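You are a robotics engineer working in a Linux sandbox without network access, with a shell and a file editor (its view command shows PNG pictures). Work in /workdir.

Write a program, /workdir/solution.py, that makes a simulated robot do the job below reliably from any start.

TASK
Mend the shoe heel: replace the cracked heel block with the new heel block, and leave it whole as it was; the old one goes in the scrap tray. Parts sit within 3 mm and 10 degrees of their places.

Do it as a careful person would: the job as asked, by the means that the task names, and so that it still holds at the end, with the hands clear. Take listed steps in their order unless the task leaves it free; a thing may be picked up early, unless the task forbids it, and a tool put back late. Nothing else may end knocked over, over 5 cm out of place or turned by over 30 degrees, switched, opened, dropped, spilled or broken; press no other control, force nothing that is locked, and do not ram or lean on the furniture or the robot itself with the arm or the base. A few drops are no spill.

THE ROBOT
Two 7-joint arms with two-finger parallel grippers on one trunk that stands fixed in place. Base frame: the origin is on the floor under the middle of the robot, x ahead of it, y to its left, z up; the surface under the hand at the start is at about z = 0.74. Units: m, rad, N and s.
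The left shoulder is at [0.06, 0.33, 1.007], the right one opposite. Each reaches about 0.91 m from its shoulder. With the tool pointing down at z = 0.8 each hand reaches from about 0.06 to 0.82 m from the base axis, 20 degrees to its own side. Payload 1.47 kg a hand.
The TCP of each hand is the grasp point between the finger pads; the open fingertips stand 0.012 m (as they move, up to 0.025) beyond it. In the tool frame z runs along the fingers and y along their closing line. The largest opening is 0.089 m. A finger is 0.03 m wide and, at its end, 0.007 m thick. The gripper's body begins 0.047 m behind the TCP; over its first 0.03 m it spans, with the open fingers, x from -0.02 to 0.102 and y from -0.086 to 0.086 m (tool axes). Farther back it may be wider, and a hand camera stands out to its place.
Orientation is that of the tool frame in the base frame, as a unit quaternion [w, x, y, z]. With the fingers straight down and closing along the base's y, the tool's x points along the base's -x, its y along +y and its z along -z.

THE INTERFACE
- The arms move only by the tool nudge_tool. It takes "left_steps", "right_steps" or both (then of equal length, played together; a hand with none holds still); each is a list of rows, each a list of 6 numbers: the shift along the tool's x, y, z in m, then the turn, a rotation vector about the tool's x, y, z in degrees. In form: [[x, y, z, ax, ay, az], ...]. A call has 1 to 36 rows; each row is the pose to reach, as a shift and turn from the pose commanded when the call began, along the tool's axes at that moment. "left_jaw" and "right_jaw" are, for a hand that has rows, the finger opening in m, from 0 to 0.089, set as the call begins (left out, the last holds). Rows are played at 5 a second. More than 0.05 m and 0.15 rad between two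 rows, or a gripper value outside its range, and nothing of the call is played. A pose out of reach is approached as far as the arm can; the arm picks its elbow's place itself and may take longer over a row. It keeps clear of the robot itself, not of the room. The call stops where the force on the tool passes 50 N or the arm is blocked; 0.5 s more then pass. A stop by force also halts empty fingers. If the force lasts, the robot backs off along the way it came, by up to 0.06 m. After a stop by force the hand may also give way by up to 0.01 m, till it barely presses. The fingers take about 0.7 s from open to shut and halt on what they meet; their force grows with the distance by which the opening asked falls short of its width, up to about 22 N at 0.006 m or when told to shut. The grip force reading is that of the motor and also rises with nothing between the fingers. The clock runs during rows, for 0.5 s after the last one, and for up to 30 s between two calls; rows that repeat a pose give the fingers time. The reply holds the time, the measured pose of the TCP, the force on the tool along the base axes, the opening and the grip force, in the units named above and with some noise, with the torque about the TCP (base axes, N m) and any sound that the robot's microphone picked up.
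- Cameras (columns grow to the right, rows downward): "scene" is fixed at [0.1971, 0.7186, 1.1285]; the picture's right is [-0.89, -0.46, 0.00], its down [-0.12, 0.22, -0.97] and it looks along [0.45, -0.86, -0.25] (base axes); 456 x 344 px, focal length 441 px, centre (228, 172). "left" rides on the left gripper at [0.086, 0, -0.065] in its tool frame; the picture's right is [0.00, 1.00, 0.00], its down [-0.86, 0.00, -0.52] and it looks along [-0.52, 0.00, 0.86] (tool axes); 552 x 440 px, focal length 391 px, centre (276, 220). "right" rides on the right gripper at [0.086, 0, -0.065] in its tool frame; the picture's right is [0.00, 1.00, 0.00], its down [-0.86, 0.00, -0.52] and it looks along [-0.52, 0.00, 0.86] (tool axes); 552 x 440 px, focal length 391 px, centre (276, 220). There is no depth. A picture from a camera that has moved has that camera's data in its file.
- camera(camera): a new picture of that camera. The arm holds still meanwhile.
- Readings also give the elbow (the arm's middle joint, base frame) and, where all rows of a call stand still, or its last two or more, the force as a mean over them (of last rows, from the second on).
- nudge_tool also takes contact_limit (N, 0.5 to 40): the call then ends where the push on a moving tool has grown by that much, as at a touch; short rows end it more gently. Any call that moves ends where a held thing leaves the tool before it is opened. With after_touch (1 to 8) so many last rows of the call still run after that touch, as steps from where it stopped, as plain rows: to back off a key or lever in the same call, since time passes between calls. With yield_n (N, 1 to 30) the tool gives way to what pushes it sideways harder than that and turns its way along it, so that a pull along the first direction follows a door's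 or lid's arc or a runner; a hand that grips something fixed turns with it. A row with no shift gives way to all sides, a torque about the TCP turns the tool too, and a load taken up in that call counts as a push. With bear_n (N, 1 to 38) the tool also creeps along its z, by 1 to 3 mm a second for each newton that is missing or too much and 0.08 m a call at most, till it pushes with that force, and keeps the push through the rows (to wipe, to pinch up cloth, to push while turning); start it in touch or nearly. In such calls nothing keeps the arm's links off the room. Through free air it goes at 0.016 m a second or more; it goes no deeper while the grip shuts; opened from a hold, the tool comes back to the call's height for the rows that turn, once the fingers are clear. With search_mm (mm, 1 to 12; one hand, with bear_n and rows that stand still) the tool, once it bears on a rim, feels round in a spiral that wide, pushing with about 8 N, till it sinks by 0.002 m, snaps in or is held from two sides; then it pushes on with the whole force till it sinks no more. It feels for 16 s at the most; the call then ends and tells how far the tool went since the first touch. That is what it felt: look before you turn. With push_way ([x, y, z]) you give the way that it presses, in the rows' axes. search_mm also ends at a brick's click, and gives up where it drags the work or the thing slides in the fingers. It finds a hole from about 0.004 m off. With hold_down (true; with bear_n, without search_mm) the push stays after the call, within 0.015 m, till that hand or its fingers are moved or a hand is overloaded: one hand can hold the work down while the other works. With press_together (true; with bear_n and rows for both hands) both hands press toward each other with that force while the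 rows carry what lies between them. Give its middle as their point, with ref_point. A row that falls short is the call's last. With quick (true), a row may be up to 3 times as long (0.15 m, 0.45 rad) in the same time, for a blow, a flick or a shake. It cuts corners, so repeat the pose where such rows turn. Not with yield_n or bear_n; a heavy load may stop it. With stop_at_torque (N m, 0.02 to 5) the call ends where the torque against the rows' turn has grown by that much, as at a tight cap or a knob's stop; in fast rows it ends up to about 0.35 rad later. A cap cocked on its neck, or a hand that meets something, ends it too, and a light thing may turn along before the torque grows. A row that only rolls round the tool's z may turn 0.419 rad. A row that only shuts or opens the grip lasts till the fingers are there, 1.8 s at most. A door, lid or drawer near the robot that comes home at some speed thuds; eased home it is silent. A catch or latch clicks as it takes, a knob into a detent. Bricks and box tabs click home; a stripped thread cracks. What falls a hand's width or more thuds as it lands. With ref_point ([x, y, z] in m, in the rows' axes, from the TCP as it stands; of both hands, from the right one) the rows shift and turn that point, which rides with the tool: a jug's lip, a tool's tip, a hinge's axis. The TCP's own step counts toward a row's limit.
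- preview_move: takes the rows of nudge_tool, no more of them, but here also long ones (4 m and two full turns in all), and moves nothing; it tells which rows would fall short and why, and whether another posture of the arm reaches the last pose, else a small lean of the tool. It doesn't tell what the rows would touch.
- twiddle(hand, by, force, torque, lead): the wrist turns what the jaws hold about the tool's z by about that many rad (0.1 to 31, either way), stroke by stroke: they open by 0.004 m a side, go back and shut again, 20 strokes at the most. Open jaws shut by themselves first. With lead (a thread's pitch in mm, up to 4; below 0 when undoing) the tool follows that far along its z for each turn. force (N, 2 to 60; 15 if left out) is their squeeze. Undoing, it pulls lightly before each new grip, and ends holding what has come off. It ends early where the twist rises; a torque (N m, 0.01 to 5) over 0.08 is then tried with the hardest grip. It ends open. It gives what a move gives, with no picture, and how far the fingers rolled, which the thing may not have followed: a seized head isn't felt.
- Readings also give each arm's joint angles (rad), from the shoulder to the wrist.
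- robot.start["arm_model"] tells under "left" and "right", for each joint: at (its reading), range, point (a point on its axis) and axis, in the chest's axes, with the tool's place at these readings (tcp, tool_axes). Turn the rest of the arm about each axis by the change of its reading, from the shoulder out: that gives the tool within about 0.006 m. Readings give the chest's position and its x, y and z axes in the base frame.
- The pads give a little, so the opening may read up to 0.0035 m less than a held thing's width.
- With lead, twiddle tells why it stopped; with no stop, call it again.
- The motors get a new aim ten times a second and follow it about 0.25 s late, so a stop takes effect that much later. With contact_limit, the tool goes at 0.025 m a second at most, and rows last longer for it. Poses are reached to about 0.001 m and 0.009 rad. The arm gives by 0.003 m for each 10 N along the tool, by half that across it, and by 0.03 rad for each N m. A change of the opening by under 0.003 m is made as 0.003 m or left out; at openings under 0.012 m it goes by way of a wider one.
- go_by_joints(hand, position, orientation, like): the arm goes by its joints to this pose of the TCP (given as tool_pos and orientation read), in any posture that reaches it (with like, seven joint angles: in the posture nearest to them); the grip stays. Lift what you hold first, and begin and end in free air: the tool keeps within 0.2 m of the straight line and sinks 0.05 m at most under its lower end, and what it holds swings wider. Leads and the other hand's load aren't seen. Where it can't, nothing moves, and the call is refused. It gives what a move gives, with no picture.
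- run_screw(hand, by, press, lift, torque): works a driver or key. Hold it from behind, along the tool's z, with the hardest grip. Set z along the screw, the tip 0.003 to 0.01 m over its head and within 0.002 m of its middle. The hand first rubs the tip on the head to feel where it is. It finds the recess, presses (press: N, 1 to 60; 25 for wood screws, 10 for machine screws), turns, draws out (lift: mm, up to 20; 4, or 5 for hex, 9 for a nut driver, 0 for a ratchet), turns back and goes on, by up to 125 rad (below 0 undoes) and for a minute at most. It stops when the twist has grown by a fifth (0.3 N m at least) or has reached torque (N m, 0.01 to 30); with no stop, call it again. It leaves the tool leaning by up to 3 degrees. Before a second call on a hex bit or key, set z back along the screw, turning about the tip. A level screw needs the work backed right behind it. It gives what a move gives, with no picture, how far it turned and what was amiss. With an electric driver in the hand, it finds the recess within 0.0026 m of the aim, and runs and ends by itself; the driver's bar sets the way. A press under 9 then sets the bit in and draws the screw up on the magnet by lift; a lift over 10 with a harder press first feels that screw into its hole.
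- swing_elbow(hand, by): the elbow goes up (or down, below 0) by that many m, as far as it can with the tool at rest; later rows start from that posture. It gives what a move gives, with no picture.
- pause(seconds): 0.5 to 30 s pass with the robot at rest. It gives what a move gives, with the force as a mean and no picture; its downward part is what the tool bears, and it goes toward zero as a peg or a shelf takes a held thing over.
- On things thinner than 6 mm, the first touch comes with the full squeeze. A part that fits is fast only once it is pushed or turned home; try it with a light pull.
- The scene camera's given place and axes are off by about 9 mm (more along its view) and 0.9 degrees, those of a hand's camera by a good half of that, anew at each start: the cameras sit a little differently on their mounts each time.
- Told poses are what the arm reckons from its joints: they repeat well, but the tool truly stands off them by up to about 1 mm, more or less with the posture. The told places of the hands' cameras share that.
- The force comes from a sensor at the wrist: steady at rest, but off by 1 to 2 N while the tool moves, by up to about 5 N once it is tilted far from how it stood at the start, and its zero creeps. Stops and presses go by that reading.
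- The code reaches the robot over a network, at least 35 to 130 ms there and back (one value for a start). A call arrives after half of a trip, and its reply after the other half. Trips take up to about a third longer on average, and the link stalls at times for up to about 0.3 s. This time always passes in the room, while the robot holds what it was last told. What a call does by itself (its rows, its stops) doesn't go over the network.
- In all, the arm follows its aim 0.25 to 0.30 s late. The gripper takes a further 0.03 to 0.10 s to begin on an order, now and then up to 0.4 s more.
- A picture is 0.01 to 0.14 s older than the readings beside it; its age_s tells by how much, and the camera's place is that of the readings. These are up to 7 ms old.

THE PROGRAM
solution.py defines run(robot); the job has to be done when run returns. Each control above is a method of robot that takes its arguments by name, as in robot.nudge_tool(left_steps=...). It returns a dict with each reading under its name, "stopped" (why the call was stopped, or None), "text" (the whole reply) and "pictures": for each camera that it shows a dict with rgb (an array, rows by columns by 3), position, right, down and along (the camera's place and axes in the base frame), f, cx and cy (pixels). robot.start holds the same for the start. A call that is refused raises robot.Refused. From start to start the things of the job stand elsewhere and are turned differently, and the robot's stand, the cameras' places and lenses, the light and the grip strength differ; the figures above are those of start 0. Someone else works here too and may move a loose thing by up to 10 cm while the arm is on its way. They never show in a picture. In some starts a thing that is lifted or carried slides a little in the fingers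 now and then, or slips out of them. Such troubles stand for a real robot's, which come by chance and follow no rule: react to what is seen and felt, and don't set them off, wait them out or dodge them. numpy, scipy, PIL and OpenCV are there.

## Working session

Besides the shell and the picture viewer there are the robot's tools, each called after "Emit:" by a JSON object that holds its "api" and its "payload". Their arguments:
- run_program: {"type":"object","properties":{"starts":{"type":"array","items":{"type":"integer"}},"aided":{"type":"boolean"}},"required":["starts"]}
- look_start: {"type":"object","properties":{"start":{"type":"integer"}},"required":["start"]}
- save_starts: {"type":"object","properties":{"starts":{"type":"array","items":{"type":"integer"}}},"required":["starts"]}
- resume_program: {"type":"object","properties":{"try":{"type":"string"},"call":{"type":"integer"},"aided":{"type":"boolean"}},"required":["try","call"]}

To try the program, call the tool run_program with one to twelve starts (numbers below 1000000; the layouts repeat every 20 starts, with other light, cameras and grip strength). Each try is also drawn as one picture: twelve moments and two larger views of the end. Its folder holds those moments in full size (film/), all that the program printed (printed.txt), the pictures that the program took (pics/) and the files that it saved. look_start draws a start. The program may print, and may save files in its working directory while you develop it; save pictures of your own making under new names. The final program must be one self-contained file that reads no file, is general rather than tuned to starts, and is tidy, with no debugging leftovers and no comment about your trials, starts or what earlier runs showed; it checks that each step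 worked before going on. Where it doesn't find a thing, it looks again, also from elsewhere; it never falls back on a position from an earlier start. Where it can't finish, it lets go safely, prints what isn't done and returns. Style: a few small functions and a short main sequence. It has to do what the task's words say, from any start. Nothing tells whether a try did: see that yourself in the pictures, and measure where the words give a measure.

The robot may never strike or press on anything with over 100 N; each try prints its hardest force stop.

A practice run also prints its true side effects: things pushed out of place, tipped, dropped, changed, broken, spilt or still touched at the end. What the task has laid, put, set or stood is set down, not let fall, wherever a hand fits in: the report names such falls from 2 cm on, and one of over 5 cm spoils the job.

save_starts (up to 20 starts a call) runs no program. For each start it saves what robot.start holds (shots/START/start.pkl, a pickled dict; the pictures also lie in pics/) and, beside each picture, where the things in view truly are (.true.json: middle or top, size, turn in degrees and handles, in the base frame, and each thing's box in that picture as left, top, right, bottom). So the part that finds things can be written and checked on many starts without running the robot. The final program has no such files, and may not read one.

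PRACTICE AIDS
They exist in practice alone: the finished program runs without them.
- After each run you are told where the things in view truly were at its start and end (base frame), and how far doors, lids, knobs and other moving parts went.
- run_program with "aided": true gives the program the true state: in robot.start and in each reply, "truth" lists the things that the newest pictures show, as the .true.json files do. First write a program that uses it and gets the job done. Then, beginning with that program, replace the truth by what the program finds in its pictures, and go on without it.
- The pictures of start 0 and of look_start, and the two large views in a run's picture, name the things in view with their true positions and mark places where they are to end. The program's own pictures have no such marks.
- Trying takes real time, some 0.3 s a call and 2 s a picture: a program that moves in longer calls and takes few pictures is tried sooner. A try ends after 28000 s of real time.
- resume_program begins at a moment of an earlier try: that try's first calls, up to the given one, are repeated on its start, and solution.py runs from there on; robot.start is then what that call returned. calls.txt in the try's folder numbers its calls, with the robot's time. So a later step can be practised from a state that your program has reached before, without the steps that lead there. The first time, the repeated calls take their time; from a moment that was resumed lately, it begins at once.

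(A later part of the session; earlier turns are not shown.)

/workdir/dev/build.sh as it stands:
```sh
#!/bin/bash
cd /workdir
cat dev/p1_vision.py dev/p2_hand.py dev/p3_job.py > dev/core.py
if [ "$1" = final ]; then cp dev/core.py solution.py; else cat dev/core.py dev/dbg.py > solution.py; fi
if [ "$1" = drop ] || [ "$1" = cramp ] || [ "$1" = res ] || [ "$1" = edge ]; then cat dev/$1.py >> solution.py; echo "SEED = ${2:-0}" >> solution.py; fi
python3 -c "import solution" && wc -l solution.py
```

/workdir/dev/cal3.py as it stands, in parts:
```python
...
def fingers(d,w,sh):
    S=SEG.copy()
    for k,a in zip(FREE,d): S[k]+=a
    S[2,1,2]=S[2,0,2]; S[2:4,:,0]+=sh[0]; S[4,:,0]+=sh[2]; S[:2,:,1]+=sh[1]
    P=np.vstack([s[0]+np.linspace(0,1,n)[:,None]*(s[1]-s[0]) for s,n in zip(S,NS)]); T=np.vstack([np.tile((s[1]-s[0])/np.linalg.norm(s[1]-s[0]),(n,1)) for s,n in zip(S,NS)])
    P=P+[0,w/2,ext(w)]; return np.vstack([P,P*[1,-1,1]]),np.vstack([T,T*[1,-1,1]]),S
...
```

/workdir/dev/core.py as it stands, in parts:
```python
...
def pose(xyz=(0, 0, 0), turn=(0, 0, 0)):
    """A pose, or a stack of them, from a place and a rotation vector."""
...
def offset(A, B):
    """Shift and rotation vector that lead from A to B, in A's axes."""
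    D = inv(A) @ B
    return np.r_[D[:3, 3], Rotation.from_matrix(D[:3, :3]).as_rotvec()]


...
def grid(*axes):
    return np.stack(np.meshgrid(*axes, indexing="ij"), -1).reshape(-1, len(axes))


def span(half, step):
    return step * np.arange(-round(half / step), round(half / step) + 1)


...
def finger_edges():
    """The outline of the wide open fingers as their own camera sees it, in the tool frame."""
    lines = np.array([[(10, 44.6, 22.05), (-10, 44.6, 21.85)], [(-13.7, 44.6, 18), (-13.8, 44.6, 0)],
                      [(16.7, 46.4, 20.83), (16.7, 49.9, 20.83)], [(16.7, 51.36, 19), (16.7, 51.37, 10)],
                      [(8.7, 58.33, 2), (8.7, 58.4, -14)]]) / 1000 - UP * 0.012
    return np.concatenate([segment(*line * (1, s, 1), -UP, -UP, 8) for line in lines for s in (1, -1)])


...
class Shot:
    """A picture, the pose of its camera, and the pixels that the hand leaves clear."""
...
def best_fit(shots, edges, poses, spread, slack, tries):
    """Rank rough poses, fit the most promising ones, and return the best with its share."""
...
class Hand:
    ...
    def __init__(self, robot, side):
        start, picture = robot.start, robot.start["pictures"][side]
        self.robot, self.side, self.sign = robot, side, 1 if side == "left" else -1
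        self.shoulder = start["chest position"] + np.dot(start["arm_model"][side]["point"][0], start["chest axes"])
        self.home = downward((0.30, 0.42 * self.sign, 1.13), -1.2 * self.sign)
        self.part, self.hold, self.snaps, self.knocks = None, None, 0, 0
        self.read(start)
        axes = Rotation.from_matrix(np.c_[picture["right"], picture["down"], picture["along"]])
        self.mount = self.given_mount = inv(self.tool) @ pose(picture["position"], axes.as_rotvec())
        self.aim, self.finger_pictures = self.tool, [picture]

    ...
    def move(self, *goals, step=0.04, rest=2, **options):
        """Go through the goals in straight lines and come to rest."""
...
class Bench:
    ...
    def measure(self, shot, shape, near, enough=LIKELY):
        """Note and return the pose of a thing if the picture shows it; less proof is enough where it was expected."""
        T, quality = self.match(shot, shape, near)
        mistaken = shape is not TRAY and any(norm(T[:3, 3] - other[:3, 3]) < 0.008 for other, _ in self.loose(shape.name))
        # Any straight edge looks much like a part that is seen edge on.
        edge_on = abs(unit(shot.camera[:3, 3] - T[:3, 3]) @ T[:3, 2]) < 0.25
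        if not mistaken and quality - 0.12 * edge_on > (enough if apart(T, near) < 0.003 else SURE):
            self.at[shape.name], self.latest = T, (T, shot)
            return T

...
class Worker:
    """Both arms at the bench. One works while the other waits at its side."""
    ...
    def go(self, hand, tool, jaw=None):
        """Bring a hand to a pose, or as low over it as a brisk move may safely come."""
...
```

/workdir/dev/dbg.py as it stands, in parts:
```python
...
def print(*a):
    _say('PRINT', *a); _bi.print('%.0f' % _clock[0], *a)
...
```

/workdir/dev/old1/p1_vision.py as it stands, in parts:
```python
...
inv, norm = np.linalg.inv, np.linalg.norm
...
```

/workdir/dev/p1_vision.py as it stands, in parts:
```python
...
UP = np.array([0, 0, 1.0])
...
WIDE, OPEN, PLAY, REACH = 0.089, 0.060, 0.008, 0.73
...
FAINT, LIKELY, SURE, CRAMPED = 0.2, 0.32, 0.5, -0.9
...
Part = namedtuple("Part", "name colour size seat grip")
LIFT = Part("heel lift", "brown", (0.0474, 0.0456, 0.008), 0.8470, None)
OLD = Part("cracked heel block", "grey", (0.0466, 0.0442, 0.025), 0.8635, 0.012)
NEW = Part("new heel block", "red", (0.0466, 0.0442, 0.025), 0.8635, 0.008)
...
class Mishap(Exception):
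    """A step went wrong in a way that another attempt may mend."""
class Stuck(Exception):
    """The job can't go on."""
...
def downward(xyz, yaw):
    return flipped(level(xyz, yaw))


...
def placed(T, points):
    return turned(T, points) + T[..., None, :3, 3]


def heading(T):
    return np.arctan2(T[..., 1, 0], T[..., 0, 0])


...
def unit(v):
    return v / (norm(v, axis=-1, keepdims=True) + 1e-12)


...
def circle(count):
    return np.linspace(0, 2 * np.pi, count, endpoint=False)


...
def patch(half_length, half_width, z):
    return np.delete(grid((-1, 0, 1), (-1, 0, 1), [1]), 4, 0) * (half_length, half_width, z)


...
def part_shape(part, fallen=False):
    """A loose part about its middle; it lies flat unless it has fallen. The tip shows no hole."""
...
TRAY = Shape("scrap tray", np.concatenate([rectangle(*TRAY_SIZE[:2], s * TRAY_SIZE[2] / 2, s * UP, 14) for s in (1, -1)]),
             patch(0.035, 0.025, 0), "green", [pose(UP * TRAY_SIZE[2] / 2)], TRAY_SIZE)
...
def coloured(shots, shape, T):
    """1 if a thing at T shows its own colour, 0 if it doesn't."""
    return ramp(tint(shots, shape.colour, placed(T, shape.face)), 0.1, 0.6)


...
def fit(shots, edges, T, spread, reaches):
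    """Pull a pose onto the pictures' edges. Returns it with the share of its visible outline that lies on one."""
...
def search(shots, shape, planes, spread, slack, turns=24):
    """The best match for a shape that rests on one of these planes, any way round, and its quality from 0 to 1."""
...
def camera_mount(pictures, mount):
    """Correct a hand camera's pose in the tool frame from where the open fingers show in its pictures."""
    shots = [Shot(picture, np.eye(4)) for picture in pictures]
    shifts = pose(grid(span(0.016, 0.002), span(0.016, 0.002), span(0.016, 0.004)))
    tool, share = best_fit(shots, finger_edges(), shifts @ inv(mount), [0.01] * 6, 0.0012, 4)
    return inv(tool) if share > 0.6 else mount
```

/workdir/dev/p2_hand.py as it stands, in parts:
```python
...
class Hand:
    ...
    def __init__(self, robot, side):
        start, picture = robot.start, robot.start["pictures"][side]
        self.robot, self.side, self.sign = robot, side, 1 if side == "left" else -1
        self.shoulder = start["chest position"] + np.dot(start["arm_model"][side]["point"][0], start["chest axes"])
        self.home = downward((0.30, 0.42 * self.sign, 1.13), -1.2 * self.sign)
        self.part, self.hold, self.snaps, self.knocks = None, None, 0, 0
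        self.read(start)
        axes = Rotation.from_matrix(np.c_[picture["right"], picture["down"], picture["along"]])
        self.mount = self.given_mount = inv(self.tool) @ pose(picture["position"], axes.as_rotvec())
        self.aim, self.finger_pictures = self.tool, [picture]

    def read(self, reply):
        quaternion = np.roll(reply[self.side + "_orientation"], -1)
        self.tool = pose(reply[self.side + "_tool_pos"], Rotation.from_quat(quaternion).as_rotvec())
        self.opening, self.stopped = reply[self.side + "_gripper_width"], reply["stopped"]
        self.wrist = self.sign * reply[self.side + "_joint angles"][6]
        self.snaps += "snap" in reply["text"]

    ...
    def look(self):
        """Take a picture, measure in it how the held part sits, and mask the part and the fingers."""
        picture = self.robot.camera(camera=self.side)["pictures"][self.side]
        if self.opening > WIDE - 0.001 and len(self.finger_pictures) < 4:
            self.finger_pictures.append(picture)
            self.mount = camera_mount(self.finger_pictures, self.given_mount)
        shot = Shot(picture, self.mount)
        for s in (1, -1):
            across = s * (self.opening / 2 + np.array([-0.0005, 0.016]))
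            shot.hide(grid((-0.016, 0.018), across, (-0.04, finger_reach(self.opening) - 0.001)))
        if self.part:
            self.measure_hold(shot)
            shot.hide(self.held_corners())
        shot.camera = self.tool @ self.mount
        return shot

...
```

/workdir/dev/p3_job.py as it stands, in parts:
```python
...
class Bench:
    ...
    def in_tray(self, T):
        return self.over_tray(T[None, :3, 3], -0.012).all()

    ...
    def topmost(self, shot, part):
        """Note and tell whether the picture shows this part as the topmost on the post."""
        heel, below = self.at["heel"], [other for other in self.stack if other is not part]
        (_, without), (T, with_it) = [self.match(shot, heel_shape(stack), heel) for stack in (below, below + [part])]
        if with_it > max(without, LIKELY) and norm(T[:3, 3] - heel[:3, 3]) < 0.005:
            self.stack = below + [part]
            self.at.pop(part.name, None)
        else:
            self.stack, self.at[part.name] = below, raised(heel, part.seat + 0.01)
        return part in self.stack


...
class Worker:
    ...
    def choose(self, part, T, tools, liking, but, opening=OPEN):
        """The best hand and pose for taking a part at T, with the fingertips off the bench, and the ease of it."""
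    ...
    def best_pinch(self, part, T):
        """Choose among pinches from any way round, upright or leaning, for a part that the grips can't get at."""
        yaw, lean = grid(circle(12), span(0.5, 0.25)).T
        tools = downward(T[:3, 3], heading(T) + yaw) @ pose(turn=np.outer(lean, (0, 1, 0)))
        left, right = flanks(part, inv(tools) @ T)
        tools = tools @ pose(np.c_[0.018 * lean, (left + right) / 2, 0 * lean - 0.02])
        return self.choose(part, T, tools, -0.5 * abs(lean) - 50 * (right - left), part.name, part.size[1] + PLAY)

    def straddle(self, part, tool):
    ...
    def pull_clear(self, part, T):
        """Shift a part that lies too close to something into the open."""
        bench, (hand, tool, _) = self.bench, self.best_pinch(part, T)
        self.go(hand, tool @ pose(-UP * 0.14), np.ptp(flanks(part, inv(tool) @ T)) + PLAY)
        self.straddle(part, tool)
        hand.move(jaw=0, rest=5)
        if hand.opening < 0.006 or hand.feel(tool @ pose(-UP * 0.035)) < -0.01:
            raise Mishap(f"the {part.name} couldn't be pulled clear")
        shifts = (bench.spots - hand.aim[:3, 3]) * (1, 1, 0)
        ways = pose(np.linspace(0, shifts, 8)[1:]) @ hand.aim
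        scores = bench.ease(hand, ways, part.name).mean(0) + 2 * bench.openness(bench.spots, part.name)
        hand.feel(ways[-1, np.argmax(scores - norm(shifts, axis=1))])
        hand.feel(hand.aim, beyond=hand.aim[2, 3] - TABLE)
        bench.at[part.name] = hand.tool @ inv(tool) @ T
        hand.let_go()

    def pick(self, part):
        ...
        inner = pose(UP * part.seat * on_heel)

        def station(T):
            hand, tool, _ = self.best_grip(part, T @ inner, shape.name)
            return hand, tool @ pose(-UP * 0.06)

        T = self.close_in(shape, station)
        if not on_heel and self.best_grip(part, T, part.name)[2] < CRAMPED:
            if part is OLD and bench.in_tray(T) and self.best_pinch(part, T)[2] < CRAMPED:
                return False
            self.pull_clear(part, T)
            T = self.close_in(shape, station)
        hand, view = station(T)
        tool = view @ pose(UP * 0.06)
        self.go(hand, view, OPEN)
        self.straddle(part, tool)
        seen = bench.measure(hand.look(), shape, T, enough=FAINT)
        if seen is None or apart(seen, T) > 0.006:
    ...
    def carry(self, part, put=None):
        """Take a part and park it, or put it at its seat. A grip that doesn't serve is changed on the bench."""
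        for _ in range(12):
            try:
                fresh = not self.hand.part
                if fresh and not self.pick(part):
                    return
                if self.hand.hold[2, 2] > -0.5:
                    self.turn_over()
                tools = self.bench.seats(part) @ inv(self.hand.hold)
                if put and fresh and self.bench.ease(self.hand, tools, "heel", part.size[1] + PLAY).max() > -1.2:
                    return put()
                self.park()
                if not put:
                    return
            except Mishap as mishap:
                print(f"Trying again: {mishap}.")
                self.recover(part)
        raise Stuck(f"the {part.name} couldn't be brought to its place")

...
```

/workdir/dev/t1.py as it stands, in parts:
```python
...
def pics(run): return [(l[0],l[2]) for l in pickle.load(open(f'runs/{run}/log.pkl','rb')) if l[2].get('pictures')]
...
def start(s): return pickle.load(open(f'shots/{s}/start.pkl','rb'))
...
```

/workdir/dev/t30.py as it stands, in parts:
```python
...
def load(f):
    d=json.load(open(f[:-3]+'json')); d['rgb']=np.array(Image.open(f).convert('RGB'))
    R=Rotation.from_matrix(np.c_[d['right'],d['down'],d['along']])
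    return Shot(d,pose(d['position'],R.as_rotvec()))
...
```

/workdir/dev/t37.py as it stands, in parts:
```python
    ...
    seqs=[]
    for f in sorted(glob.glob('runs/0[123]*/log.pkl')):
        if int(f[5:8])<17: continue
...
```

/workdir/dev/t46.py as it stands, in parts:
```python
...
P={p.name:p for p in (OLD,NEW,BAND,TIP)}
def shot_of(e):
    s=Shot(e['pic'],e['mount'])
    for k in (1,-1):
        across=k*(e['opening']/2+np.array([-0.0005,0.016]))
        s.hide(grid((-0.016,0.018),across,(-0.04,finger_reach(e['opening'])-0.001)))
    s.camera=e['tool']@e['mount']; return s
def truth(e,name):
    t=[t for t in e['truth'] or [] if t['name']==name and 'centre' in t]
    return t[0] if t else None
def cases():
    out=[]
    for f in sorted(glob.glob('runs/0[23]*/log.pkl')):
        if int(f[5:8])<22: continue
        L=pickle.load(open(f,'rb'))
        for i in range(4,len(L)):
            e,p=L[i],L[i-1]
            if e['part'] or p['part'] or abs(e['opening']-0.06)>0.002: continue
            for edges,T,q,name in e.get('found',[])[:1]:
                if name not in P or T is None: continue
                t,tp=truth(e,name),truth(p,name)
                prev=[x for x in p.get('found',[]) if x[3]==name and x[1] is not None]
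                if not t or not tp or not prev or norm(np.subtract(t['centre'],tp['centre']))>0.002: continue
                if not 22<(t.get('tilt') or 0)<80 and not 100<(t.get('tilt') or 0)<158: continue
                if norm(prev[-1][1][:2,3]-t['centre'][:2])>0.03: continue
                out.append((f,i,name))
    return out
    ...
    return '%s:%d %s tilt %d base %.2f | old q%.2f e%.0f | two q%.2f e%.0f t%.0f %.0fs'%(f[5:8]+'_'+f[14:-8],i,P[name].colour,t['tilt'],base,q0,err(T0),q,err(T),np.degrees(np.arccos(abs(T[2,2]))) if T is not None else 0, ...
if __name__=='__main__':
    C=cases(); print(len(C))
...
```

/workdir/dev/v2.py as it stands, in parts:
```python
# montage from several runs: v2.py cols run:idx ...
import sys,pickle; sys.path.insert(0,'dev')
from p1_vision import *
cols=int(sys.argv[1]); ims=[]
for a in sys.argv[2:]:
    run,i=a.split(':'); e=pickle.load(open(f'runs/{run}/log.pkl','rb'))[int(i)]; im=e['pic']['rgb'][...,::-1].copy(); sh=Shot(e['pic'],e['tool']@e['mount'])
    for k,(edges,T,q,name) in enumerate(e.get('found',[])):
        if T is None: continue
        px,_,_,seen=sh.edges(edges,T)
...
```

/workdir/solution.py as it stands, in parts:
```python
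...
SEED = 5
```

View /workdir/pics/m.png

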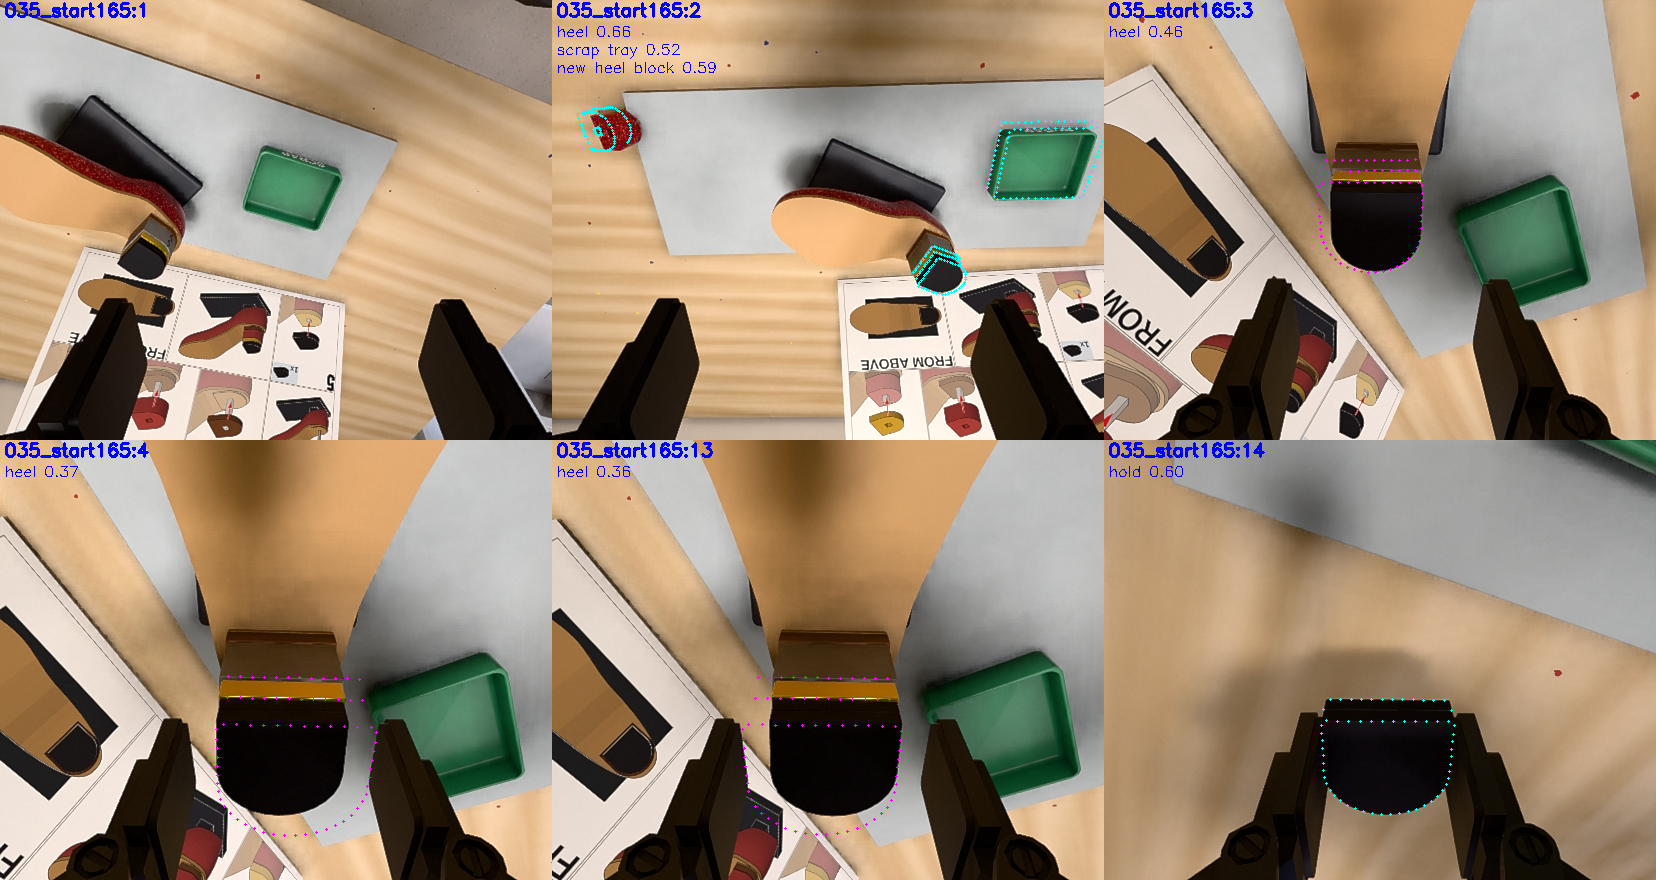

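```bash
cd /workdir && cat > dev/t49.py <<'EOF'
import sys,os; sys.path.insert(0,'dev')
from t46 import *
import core
def given_of(e):
    p=e['pic']; return inv(e['tool'])@pose(p['position'],Rotation.from_matrix(np.c_[p['right'],p['down'],p['along']]).as_rotvec())
def collect():
    out={}
    for f in sorted(glob.glob('runs/0[123]*/log.pkl')):
        if int(f[5:8])<14: continue
        try: L=pickle.load(open(f,'rb'))
        except Exception: continue
        for side in ('left','right'):
            E=[e for e in L if e['side']==side and e['opening']>0.088][:3]
            if E: out[f[14:-8],side]=([e['pic'] for e in E],given_of(E[0]))
    return out
def calib(pictures,mount,xy,z,tries):
    shots=[Shot(p,np.eye(4)) for p in pictures]
    shifts=pose(grid(span(xy,0.002),span(xy,0.002),span(z,0.004)))
    tool,share=best_fit(shots,finger_edges(),shifts@inv(mount),[0.01]*6,0.0012,tries)
    return offset(mount,inv(tool)),share
def job(item):
    k,(pics,g)=item
    return k,[calib(pics[:n],g,0.016,0.016,4) for n in (1,len(pics))],[calib(pics[:n],g,0.024,0.032,6) for n in (1,len(pics))]
if __name__=='__main__':
    D=collect(); pickle.dump(D,open('dev/fingers.pkl','wb')); print(len(D))
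    with Pool(2) as pool: R=pool.map(job,list(D.items()))
    pickle.dump(R,open('dev/t49.pkl','wb'))
    O=np.array([r[2][1][0] for r in R]); print('std',(O[:,:3].std(0)*1000).round(1),np.degrees(O[:,3:].std(0)).round(2),'max',(abs(O[:,:3]).max(0)*1000).round(1),np.degrees(abs(O[:,3:]).max(0)).round(2))
    print('shares',np.percentile([r[2][1][1] for r in R],[0,1,5,50]).round(2),np.percentile([r[2][0][1] for r in R],[0,1,5,50]).round(2))
    for k,a,b in R:
        if max(norm(x[0][:3]-b[1][0][:3]) for x in a+b)>0.002 or min(x[1] for x in a+b)<0.68:
            print(k,*['%s %.2f |'%((x[0][:3]*1000).round().astype(int),x[1]) for x in a+b])
EOF
OMP_NUM_THREADS=1 timeout 570 python3 dev/t49.py
```

```text
232
std [3.2 3.1 6.3] [0.22 0.25 0.33] max [ 8.9  8.9 20. ] [0.9  0.93 0.83]
shares [0.85 0.87 0.9  0.94] [0.79 0.8  0.87 0.94]
('165', 'left') [ -2  -2 -20] 0.94 | [ -5  -2 -17] 0.53 | [ -2  -2 -20] 0.94 | [ -2  -2 -20] 0.98 |
```

```bash
cd /workdir && python3 - <<'EOF'
p='dev/p1_vision.py'; s=open(p).read()
def rep(a,b):
    global s
    assert s.count(a)==1,(a,s.count(a))
    s=s.replace(a,b)
rep("span(0.016, 0.002), span(0.016, 0.002), span(0.016, 0.004)))","span(0.018, 0.002), span(0.018, 0.002), span(0.032, 0.004)))")
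rep("[0.01] * 6, 0.0012, 4)\n    return inv(tool) if share > 0.6 else mount","[0.01] * 6, 0.0012, 6)\n    return inv(tool) if share > 0.7 else mount")
open(p,'w').write(s)
p='dev/p2_hand.py'; s=open(p).read()
rep("self.mount = self.given_mount = ","self.mount = ")
rep("camera_mount(self.finger_pictures, self.given_mount)","camera_mount(self.finger_pictures, self.mount)")
open(p,'w').write(s)
EOF
dev/build.sh; cat > dev/t50.py <<'EOF'
import sys; sys.path.insert(0,'dev')
from t46 import *
import re
rows=[]
for f in sorted(glob.glob('runs/0[23]*/log.txt')):
    if int(f[5:8])<24 or '035_start165' in f: continue
    lines=open(f).read().split('\n'); L=None
    for a,b in zip(lines,lines[1:]):
        ma,mb=[re.search(r'match heel (\w+) (\d+) q ([\d.]+) moved ([\d.]+)',x) for x in (a,b)]
        if ma and mb and ma[2]==mb[2]:
            L=L or pickle.load(open(f[:-3]+'pkl','rb')); e=L[int(ma[2])]
            part={p.colour:p for p in P.values()}[mb[1]]; t=truth(e,part.name); h=truth(e,'heel lift')
            if not h: continue
            on=bool(t) and norm(np.subtract(t['centre'],h['centre'])-UP*(part.seat-LIFT.seat))<0.004
            rows.append((on,mb[1],float(ma[3]),float(mb[3]),f[5:-8]+':'+ma[2],bool(e['part'])))
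for c in ('black','gold','red','grey'):
    for held in (False,True):
        R=[r for r in rows if r[0] and r[1]==c and r[5]==held]
        if R: print('on',c,held,len(R),np.percentile([r[3] for r in R],[0,2,10,50]).round(2),'margin',round(min(r[3]-r[2] for r in R),2))
print('off',sorted([(r[3],r[2],r[1],r[4]) for r in rows if not r[0] and r[3]>r[2]-0.15],reverse=True)[:12])
EOF
python3 dev/t50.py
```

```text
1190 solution.py
on black False 60 [0.49 0.57 0.67 0.76] margin 0.29
on gold False 66 [0.76 0.77 0.8  0.87] margin 0.35
on gold True 46 [0.68 0.73 0.78 0.84] margin 0.26
on red False 65 [0.72 0.74 0.77 0.85] margin 0.33
on red True 47 [0.68 0.69 0.74 0.88] margin 0.32
on grey False 2 [0.74 0.74 0.76 0.83] margin 0.38
off [(0.56, 0.17, 'black', '030_start98:59'), (0.42, 0.27, 'black', '034_start153:5'), (0.35, 0.26, 'black', '035_start153:5')]
```

```bash
cd /workdir && python3 - <<'EOF'
p='dev/p3_job.py'; s=open(p).read()
def rep(a,b):
    global s
    assert s.count(a)==1,(a,s.count(a))
    s=s.replace(a,b)
rep("if with_it > max(without, LIKELY) and","if with_it > max(without + 0.18, LIKELY) and")
rep('''        """Choose among pinches from any way round, upright or leaning, for a part that the grips can't get at."""
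        yaw, lean = grid(circle(12), span(0.5, 0.25)).T
''','''        """Choose among pinches, any way round, upright or leaning, deep or shallow, for a part that is hard to get at."""
        yaw, lean, rise = grid(circle(12), span(0.5, 0.25), (0, 0.007)).T
''')
rep('''        tools = tools @ pose(np.c_[0.018 * lean, (left + right) / 2, 0 * lean - 0.02])
        return self.choose(part, T, tools, -0.5 * abs(lean) - 50 * (right - left), part.name, part.size[1] + PLAY)
''','''        tools = tools @ pose(np.c_[0.018 * lean, (left + right) / 2, -0.02 - rise])
        liking = -0.5 * abs(lean) - 50 * (right - left) - 20 * rise
        return self.choose(part, T, tools, liking, part.name, part.size[1] + PLAY)
''')
rep('''< -0.01:
            raise Mishap(f"the {part.name} couldn't be pulled clear")''','''< -0.01:
            self.misses.append(tool)
            raise Mishap(f"the {part.name} couldn't be pulled clear")''')
rep('''            if part is OLD and bench.in_tray(T) and self.best_pinch(part, T)[2] < CRAMPED:
''','''            if part is OLD and bench.in_tray(T) and len(self.misses) > 2:
''')
rep('''        for _ in range(12):
            try:
                fresh''','''        self.misses = []
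        for _ in range(12):
            try:
                fresh''')
open(p,'w').write(s)
EOF
cat dev/cramp.py; grep -n "wedge" dev/p3_job.py
```

```text
# ---- stress test: before a loose part is first picked, push it close to the shoe, the tray or the board's edge
import zlib as _z
_CR = {}
_pick0 = Worker.pick
def _cramp_pick(self, part):
    bench = self.bench
    if not _CR: _CR.update(rng=np.random.default_rng(_z.crc32(self.hand.robot.start['pictures']['scene']['rgb'].tobytes()) + SEED), done=set())
    rng = _CR['rng']
    if part not in bench.stack and part is not OLD and part.name not in _CR['done']:
        _CR['done'].add(part.name)
        _shove(self, part, rng)
    return _pick0(self, part)
def _shove(self, part, rng):
    """Carry the part with a leaning hand, then push it with shut fingers toward an obstacle."""
    bench = self.bench
    if not _pick0(self, part): return
    hand = self.hand
    for trial in range(400):
        kind = rng.choice(['toe', 'side', 'tray', 'edge'], p=[0.35, 0.25, 0.39, 0.01])
        H, Tr = bench.at['heel'], bench.at[TRAY.name]
        if kind == 'toe':
            a = rng.uniform(-1.2, 1.2); target = placed(H, [(0.165 + 0.05 * np.cos(a), 0.06 * np.sin(a), 0)])[0]; out = H[:3, :3] @ (np.cos(a), np.sin(a), 0)
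        elif kind == 'side':
            s = rng.choice([1, -1]); target = placed(H, [(rng.uniform(0, 0.16), s * 0.076, 0)])[0]; out = H[:3, :3] @ (0, s, 0)
        elif kind == 'tray':
            o = np.array([(1, 0, 0), (-1, 0, 0), (0, 1, 0), (0, -1, 0)])[rng.integers(4)]
            target = placed(Tr, [o * (TRAY_SIZE / 2 + 0.028) + np.cross(o, UP) * rng.uniform(-0.03, 0.03)])[0]; out = Tr[:3, :3] @ o
        else:
            o = np.array([(-1, 0, 0), (0, 1, 0), (0, -1, 0)])[rng.integers(1, 3)]
            target = placed(bench.board, [o * (np.r_[BOARD_SIZE, 0] / 2 + 0.028) + np.cross(o, UP) * rng.uniform(-0.08, 0.08)])[0]; out = bench.board[:3, :3] @ o
        target = target * (1, 1, 0); spot = target + out * 0.06
        z = bench.surface(np.array([spot, target, spot + out * 0.04]))
        if z[0] != z[1] or z[2] > z[0] or abs(bench.past_edge(spot[None])[0][0]) < 0.022 or (bench.near_front(spot[None])[0] > 0.7): continue
        seat = level(spot + UP * (z[0] + part.size[2] / 2), rng.uniform(-np.pi, np.pi))
        if bench.ease(hand, seat @ inv(hand.hold)) < -0.3: continue
        yaw = np.arctan2(out[1], out[0])
        tools = np.array([downward(spot + out * 0.042 + UP * (z[0] + 0.002 + finger_reach(0.02)), yaw + d) for d in (np.pi / 2, -np.pi / 2)])
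        tools = np.array([downward(spot + out * 0.046 + UP * (z[0] + 0.002 + finger_reach(0.02)), yaw + d) for d in (0,)])
        ends = pose(-out * 0.066) @ tools
        sc = np.minimum(bench.ease(hand, tools, opening=0.02), bench.ease(hand, ends, opening=0.02) + 0.6)
        if sc.max() > -0.5: break
    else:
        _bi.print('no cramp spot'); return self.park()
    self.set_down(seat, 0.016)
    tool = tools[sc.argmax()]
    self.go(hand, raised(tool, 0.06), 0.016)
    hand.feel(tool)
    hand.feel(pose(-out * 0.066) @ hand.aim, limit=3)
    hand.move(pose(out * 0.02) @ hand.aim); hand.back_off(0.1)
    bench.at[part.name] = pose(-out * 0.06) @ seat
    _bi.print('CRAMP', part.name, kind, target.round(3)[:2]); _say('CRAMP', part.name, kind)
Worker.pick = _cramp_pick
308:        """Take a part off the heel or up from the bench. False for a cracked block that lies wedged in the tray."""
```

```bash
cd /workdir && sed -i 's/\[ "$1" = edge \]/[ "$1" = edge ] || [ "$1" = tray ]/' dev/build.sh && cat > dev/tray.py <<'EOF'


# ---- stress test: let the cracked block fall into the tray, and stop once it is scrapped
import zlib as _z
_TR = {}
_scrap0 = Worker.scrap
def _tray_scrap(self):
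    if not _TR:
        rng = _TR['rng'] = np.random.default_rng(_z.crc32(self.hand.robot.start['pictures']['scene']['rgb'].tobytes()) + SEED)
        hand, tray = self.hand, self.bench.at[TRAY.name]
        xy = placed(tray, [(rng.choice([-1, 1]) * rng.uniform(0.01, 0.028), rng.choice([-1, 1]) * rng.uniform(0.005, 0.018), 0)])[0]
        self.go(hand, downward((xy[0], xy[1], 0.88), heading(hand.aim) + rng.uniform(-0.5, 0.5)))
        part, hand.part = hand.part, None
        hand.move(jaw=0.06, rest=4); hand.move(jaw=0.0, rest=4)
        raise Mishap("DROP over the tray")
    return _scrap0(self)
Worker.scrap = _tray_scrap
_carry0 = Worker.carry
def _tray_carry(self, part, put=None):
    if part is NEW: raise Stuck("test over")
    return _carry0(self, part, put)
Worker.carry = _tray_carry
EOF
dev/build.sh tray 1
```

```text
1216 solution.py
```

Emit:
{"api": "run_program", "payload": {"starts": [161,165,167,168,169,170,171,172], "aided": true}}

```text
start 161: the program ran to its end; ended at 160 s after 87 calls; force stops 0; side effects: none; picture: runs/036_start161/film.png
truly, at the start (base frame, m): upturned shoe middle [0.51, -0.022, 0.823], turned -105.0 degrees; heel lift middle [0.532, 0.06, 0.847], turned -105.0 degrees; new heel block middle [0.362, -0.234, 0.761], turned 91.0 degrees; heel band middle [0.532, 0.06, 0.88], turned -105.0 degrees; rubber heel tip middle [0.532, 0.06, 0.891], turned -105.0 degrees; cracked heel block middle [0.532, 0.06, 0.863], turned -105.0 degrees; scrap tray top [0.466, 0.263, 0.756], turned -89.0 degrees; scrap tray middle [0.466, 0.263, 0.764], turned -89.0 degrees; heel work board middle [0.489, 0.064, 0.746], turned -89.0 degrees
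truly, at the end (base frame, m): upturned shoe middle [0.51, -0.022, 0.823], turned -105.0 degrees; heel lift middle [0.532, 0.06, 0.847], turned -105.0 degrees; new heel block middle [0.362, -0.234, 0.761], turned 91.0 degrees; heel band middle [0.515, 0.426, 0.744], turned -60.0 degrees; rubber heel tip middle [0.415, 0.125, 0.757], turned -105.0 degrees; cracked heel block middle [0.479, 0.264, 0.768], turned 1.0 degrees; scrap tray top [0.466, 0.263, 0.756], turned -89.0 degrees; scrap tray middle [0.466, 0.263, 0.764], turned -89.0 degrees
89 Trying again: DROP over the tray.
153 Stopped: test over. Not done: fitting the new block, putting back the band, pressing on the tip.
t=160 calls=87 pics=19 elbows 0.37 0.28

start 165: the program ran to its end; ended at 169 s after 84 calls; force stops 0; side effects: none; picture: runs/036_start165/film.png
truly, at the start (base frame, m): upturned shoe middle [0.498, 0.045, 0.823], turned -115.0 degrees; heel lift middle [0.533, 0.122, 0.847], turned -115.0 degrees; new heel block middle [0.411, -0.258, 0.761], turned -83.0 degrees; heel band middle [0.533, 0.121, 0.88], turned -115.0 degrees; rubber heel tip middle [0.533, 0.121, 0.891], turned -115.0 degrees; cracked heel block middle [0.533, 0.122, 0.863], turned -115.0 degrees; scrap tray top [0.457, 0.264, 0.756], turned -89.0 degrees; scrap tray middle [0.457, 0.264, 0.764], turned -89.0 degrees; heel work board middle [0.482, 0.065, 0.746], turned -89.0 degrees; heel leaflet middle [0.745, 0.227, 0.873], turned -86.0 degrees
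truly, at the end (base frame, m): upturned shoe middle [0.498, 0.045, 0.823], turned -115.0 degrees; heel lift middle [0.533, 0.121, 0.847], turned -115.0 degrees; new heel block middle [0.411, -0.258, 0.761], turned -83.0 degrees; heel band middle [0.425, -0.136, 0.756], turned -115.0 degrees; rubber heel tip middle [0.501, 0.425, 0.745], turned -70.0 degrees; cracked heel block middle [0.458, 0.265, 0.768], turned 2.0 degrees; scrap tray top [0.457, 0.264, 0.756], turned -89.0 degrees; scrap tray middle [0.457, 0.264, 0.764], turned -89.0 degrees
91 Trying again: DROP over the tray.
162 Stopped: test over. Not done: fitting the new block, putting back the band, pressing on the tip.
t=168 calls=84 pics=18 elbows 0.39 0.28

start 167: the program ran to its end; ended at 180 s after 89 calls; force stops 0; side effects: none; picture: runs/036_start167/film.png
truly, at the start (base frame, m): upturned shoe middle [0.449, -0.052, 0.823], turned -115.0 degrees; heel lift middle [0.485, 0.024, 0.847], turned -115.0 degrees; new heel block middle [0.488, -0.302, 0.764], turned 131.0 degrees; heel band middle [0.485, 0.024, 0.88], turned -115.0 degrees; rubber heel tip middle [0.485, 0.024, 0.891], turned -115.0 degrees; cracked heel block middle [0.485, 0.024, 0.863], turned -115.0 degrees; scrap tray top [0.438, 0.191, 0.756], turned -86.0 degrees; scrap tray middle [0.438, 0.191, 0.764], turned -86.0 degrees; heel work board middle [0.472, -0.007, 0.746], turned -86.0 degrees
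truly, at the end (base frame, m): upturned shoe middle [0.449, -0.052, 0.823], turned -115.0 degrees; heel lift middle [0.485, 0.024, 0.847], turned -115.0 degrees; new heel block middle [0.488, -0.302, 0.764], turned 131.0 degrees; rubber heel tip middle [0.461, 0.354, 0.745], turned -71.0 degrees; cracked heel block middle [0.438, 0.19, 0.768], turned 93.0 degrees; scrap tray top [0.438, 0.191, 0.756], turned -86.0 degrees
92 Trying again: DROP over the tray.
173 Stopped: test over. Not done: fitting the new block, putting back the band, pressing on the tip.
t=180 calls=89 pics=19 elbows 0.37 0.29

start 168: the program ran to its end; ended at 164 s after 77 calls; force stops 0; side effects: none; picture: runs/036_start168/film.png
truly, at the start (base frame, m): upturned shoe middle [0.568, -0.006, 0.823], turned -73.0 degrees; heel lift middle [0.543, 0.075, 0.847], turned -73.0 degrees; new heel block middle [0.558, -0.171, 0.764], turned -109.0 degrees; heel band middle [0.543, 0.075, 0.88], turned -73.0 degrees; rubber heel tip middle [0.543, 0.075, 0.891], turned -73.0 degrees; cracked heel block middle [0.543, 0.075, 0.863], turned -73.0 degrees; scrap tray top [0.523, 0.294, 0.756], turned -89.0 degrees; scrap tray middle [0.523, 0.294, 0.764], turned -89.0 degrees; heel work board middle [0.548, 0.095, 0.746], turned -89.0 degrees
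truly, at the end (base frame, m): upturned shoe middle [0.568, -0.006, 0.823], turned -73.0 degrees; heel lift middle [0.543, 0.075, 0.847], turned -73.0 degrees; new heel block middle [0.558, -0.171, 0.764], turned -109.0 degrees; heel band middle [0.475, 0.554, 0.744], turned -73.0 degrees; rubber heel tip middle [0.537, 0.456, 0.745], turned -73.0 degrees; cracked heel block middle [0.525, 0.294, 0.768], turned -88.0 degrees; scrap tray top [0.523, 0.295, 0.756], turned -89.0 degrees
98 Trying again: DROP over the tray.
157 Stopped: test over. Not done: fitting the new block, putting back the band, pressing on the tip.
t=164 calls=77 pics=19 elbows 0.36 0.28

start 169: the program ran to its end; ended at 181 s after 89 calls; force stops 0; side effects: none; picture: runs/036_start169/film.png
truly, at the start (base frame, m): upturned shoe middle [0.551, -0.086, 0.823], turned -77.0 degrees; heel lift middle [0.532, -0.004, 0.847], turned -77.0 degrees; new heel block middle [0.447, -0.367, 0.761], turned -130.0 degrees; heel band middle [0.532, -0.004, 0.88], turned -77.0 degrees; rubber heel tip middle [0.532, -0.004, 0.891], turned -77.0 degrees; cracked heel block middle [0.532, -0.004, 0.863], turned -77.0 degrees; scrap tray top [0.535, 0.158, 0.756], turned -90.0 degrees; scrap tray middle [0.535, 0.158, 0.764], turned -90.0 degrees; heel work board middle [0.553, -0.042, 0.746], turned -90.0 degrees
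truly, at the end (base frame, m): upturned shoe middle [0.551, -0.086, 0.823], turned -77.0 degrees; heel lift middle [0.532, -0.004, 0.847], turned -77.0 degrees; new heel block middle [0.447, -0.367, 0.761], turned -130.0 degrees; rubber heel tip middle [0.537, 0.319, 0.745], turned -77.0 degrees; cracked heel block middle [0.532, 0.157, 0.768], turned -1.0 degrees; scrap tray top [0.535, 0.158, 0.756], turned -91.0 degrees
93 Trying again: DROP over the tray.
175 Stopped: test over. Not done: fitting the new block, putting back the band, pressing on the tip.
t=181 calls=89 pics=20 elbows 0.33 0.28

start 170: the program ran to its end; ended at 180 s after 90 calls; force stops 0; side effects: none; picture: runs/036_start170/film.png
truly, at the start (base frame, m): upturned shoe middle [0.583, 0.006, 0.823], turned -108.0 degrees; heel lift middle [0.61, 0.086, 0.847], turned -108.0 degrees; new heel block middle [0.536, -0.229, 0.764], turned 17.0 degrees; heel band middle [0.61, 0.086, 0.88], turned -108.0 degrees; rubber heel tip middle [0.61, 0.086, 0.891], turned -108.0 degrees; cracked heel block middle [0.61, 0.086, 0.863], turned -108.0 degrees; scrap tray top [0.61, 0.252, 0.756], turned -94.0 degrees; heel work board middle [0.614, 0.051, 0.746], turned -94.0 degrees
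truly, at the end (base frame, m): upturned shoe middle [0.583, 0.006, 0.823], turned -108.0 degrees; heel lift middle [0.61, 0.086, 0.847], turned -108.0 degrees; new heel block middle [0.536, -0.229, 0.764], turned 17.0 degrees; rubber heel tip middle [0.673, 0.412, 0.745], turned -108.0 degrees; cracked heel block middle [0.61, 0.251, 0.768], turned 175.0 degrees; scrap tray top [0.61, 0.252, 0.756], turned -94.0 degrees
97 Trying again: DROP over the tray.
173 Stopped: test over. Not done: fitting the new block, putting back the band, pressing on the tip.
t=180 calls=90 pics=21 elbows 0.33 0.28

start 171: the program ran to its end; ended at 138 s after 75 calls; force stops 0; side effects: none; picture: runs/036_start171/film.png
truly, at the start (base frame, m): upturned shoe middle [0.646, 0.046, 0.823], turned -92.0 degrees; heel lift middle [0.649, 0.13, 0.847], turned -92.0 degrees; new heel block middle [0.622, -0.216, 0.76], turned 30.0 degrees; heel band middle [0.649, 0.13, 0.88], turned -92.0 degrees; rubber heel tip middle [0.649, 0.13, 0.891], turned -92.0 degrees; cracked heel block middle [0.649, 0.13, 0.863], turned -92.0 degrees; scrap tray top [0.515, -0.006, 0.755], turned -77.0 degrees; scrap tray middle [0.513, -0.006, 0.764], turned -77.0 degrees
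truly, at the end (base frame, m): upturned shoe middle [0.646, 0.046, 0.823], turned -92.0 degrees; heel lift middle [0.648, 0.13, 0.847], turned -91.0 degrees; new heel block middle [0.622, -0.216, 0.76], turned 30.0 degrees; heel band middle [0.689, 0.291, 0.756], turned -91.0 degrees; rubber heel tip middle [0.57, 0.267, 0.757], turned -91.0 degrees; cracked heel block middle [0.503, -0.01, 0.765], turned 15.0 degrees; scrap tray top [0.514, -0.006, 0.755], turned -76.0 degrees
87 Trying again: DROP over the tray.
130 Stopped: test over. Not done: fitting the new block, putting back the band, pressing on the tip.
t=138 calls=75 pics=18 elbows 0.28 0.28

start 172: the program ran to its end; ended at 335 s after 100 calls; force stops 0; side effects: none; picture: runs/036_start172/film.png
truly, at the start (base frame, m): upturned shoe middle [0.522, -0.037, 0.823], turned -72.0 degrees; heel lift middle [0.496, 0.043, 0.847], turned -72.0 degrees; new heel block middle [0.432, -0.278, 0.758], turned 45.0 degrees; heel band middle [0.496, 0.043, 0.88], turned -72.0 degrees; rubber heel tip middle [0.496, 0.043, 0.891], turned -72.0 degrees; cracked heel block middle [0.496, 0.043, 0.863], turned -72.0 degrees; scrap tray top [0.5, 0.26, 0.756], turned -90.0 degrees; scrap tray middle [0.5, 0.26, 0.764], turned -90.0 degrees; heel work board middle [0.52, 0.06, 0.746], turned -90.0 degrees; heel leaflet middle [0.788, 0.248, 0.873], turned -96.0 degrees
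truly, at the end (base frame, m): upturned shoe middle [0.522, -0.037, 0.823], turned -72.0 degrees; heel lift middle [0.495, 0.043, 0.847], turned -72.0 degrees; new heel block middle [0.432, -0.278, 0.758], turned 45.0 degrees; heel band middle [0.582, 0.143, 0.756], turned -72.0 degrees; rubber heel tip middle [0.492, 0.424, 0.745], turned -72.0 degrees; cracked heel block middle [0.471, 0.261, 0.778], turned -91.0 degrees; scrap tray top [0.5, 0.26, 0.756], turned -90.0 degrees
91 Trying again: DROP over the tray.
310 Stopped: the cracked heel block isn't to be seen. Not done: scrapping the cracked block, fitting the new block, putting back the band, pressing on the tip.
t=335 calls=100 pics=28 elbows 0.38 0.38
```

```bash
cd /workdir && grep 'match\|search\|PRINT\|>> ' runs/036_start172/log.txt | grep -v feel | awk '$1>88' | cut -c1-175 | head -14; python3 dev/v2.py 3 036_start172:10 036_start172:11 036_start172:12
```

```text
  90.7 c49  PRINT Trying again: DROP over the tray.
  90.7 c49  >> recover cracked heel block
  93.8 c51  >> pick cracked heel block
  95.5 c53    match cracked heel block grey 11 q 0.19 moved 37.9 (0.5376 0.2827 0.7782) y-93.8 t60.5 ERR 66.6 21.7 0.2 yaw -2.8 (true tilt 90) 0.8s
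  95.5 c53    search cracked heel block grey [11] 19785 24  q 0.42 (0.4680 0.2621 0.7743) y-89.6 t90.0 ERR -3.0 1.1 -3.7 yaw 1.4 (true tilt 90) 0.7s
 100.2 c55    match cracked heel block grey 12 q 0.61 moved 6.1 (0.4700 0.2601 0.7793) y-91.2 t89.1 ERR -1.0 -0.9 1.3 yaw -0.2 (true tilt 90) 0.5s
 103.4 c57    search cracked heel block grey [13] 19719 24  q 0.50 (0.5536 0.2309 0.7753) y-17.5 t90.0 ERR 82.6 -30.1 -2.7 yaw 73.5 (true tilt 90) 1.2s
 112.2 c59    match cracked heel block grey 14 q 0.25 moved 12.3 (0.5557 0.2416 0.7753) y-172.2 t89.9 ERR 84.7 -19.4 -2.7 yaw -81.2 (true tilt 90) 16.6s
 131.9 c61    search cracked heel block grey [15] 19672 24  q 0.55 (0.5664 -0.0482 0.7741) y-71.2 t90.0 ERR 95.4 -309.2 -3.9 yaw 19.8 (true tilt 90) 1.9s
 140.1 c63    match cracked heel block grey 16 q 0.38 moved 48.2 (0.5649 -0.0527 0.7820) y-66.6 t84.9 ERR 93.9 -313.7 4.0 yaw 24.4 (true tilt 90) 17.8s
 160.8 c65    search cracked heel block grey [17] 19648 24  q 0.40 (0.4932 0.4095 0.7525) y-69.7 t0.0 ERR 22.2 148.5 -25.5 yaw 21.3 (true tilt 90) 1.5s
 167.1 c67    match cracked heel block grey 18 q 0.48 moved 47.8 (0.4882 0.4311 0.7333) y-70.5 t46.6 ERR 17.2 170.1 -44.7 yaw 20.5 (true tilt 90) 17.3s
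 188.4 c70    search cracked heel block grey [19] 19598 24  q 0.30 (0.7400 0.4191 0.7525) y-156.3 t0.0 ERR 269.0 158.1 -25.5 yaw -65.3 (true tilt 90) 1.6s
 192.7 c73    search cracked heel block grey [20] 19598 24  q 0.46 (0.3107 -0.1101 0.7621) y-90.5 t90.0 ERR -160.3 -371.1 -15.9 yaw 0.5 (true tilt 90) 2.0s
```

View /workdir/pics/m.png

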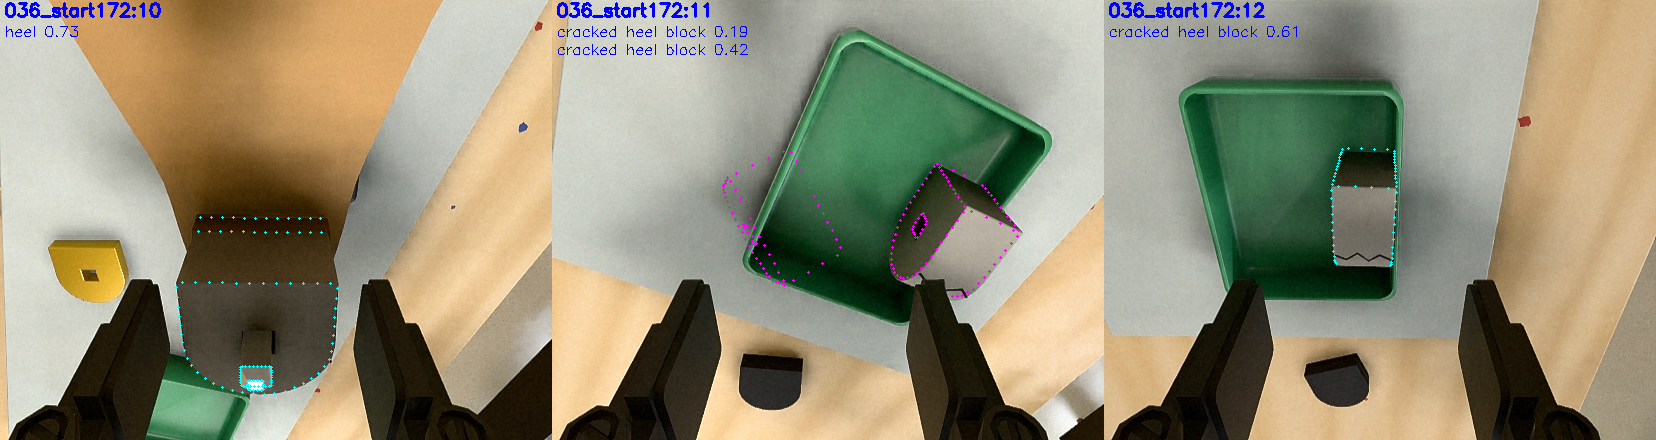

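```bash
cd /workdir && cat > dev/t51.py <<'EOF'
import sys; sys.path.insert(0,'dev')
from t46 import *
def job(f):
    out=[]
    for i,e in enumerate(pickle.load(open(f,'rb'))):
        if e['part'] or not e['truth']: continue
        for edges,T,q,name in e.get('found',[]):
            if name not in P or T is None or q<0.32: continue
            t=truth(e,name); err=norm(T[:3,3]-t['centre']) if t else 9
            if 0.012<err<0.025 or (err<0.012 and abs(T[2,2])>0.6 and i%7): continue
            s=shot_of(e); shape=part_shape(P[name],True); c=abs(unit(s.camera[:3,3]-T[:3,3])@T[:3,2])
            share=fit([s],shape.edges,T,[1e-4]*6,[2.5])[1]
            old,new=[coloured([s],shape._replace(face=patch(0.012,0.012,z)),T) for z in (P[name].size[2]/2,0)]
            out.append((err<0.012,c<0.25,abs(e['opening']-0.06)<0.002,share,old,new,P[name].colour))
    return out
if __name__=='__main__':
    F=[f for f in sorted(glob.glob('runs/0[23]*/log.pkl')) if int(f[5:8])>=22]
    with Pool(2) as pool: R=sum(pool.map(job,F),[])
    for real in (1,0):
        for edge in (1,0):
            A=np.array([r[3:6] for r in R if r[0]==real and r[1]==edge and r[2]])
            pc=[0,5,25,50] if real else [50,75,95,100]
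            print('real' if real else 'false','edge' if edge else 'face',len(A),'old',np.percentile(A[:,0]*A[:,1],pc).round(2),'new',np.percentile(A[:,0]*A[:,2],pc).round(2),'new floor',np.percentile(A[:,0]*np.maximum(A[:,2],.65),pc).round(2))
EOF
OMP_NUM_THREADS=1 python3 dev/t51.py
```

```text
real edge 41 old [0.45 0.62 0.77 0.83] new [0.   0.62 0.77 0.83] new floor [0.46 0.62 0.77 0.83]
real face 143 old [0.33 0.62 0.75 0.87] new [0.2  0.62 0.75 0.87] new floor [0.22 0.62 0.75 0.87]
false edge 88 old [0.45 0.53 0.66 0.77] new [0.44 0.46 0.63 0.77] new floor [0.44 0.46 0.63 0.77]
false face 63 old [0.44 0.48 0.66 0.8 ] new [0.44 0.47 0.65 0.8 ] new floor [0.44 0.47 0.65 0.8 ]
```

```bash
cd /workdir && sed -i 's/quality - 0.12 \* edge_on/quality - 0.07 * edge_on/' dev/p3_job.py && dev/build.sh && awk 'length>122' dev/core.py | cut -c1-140
```

```text
1193 solution.py
```

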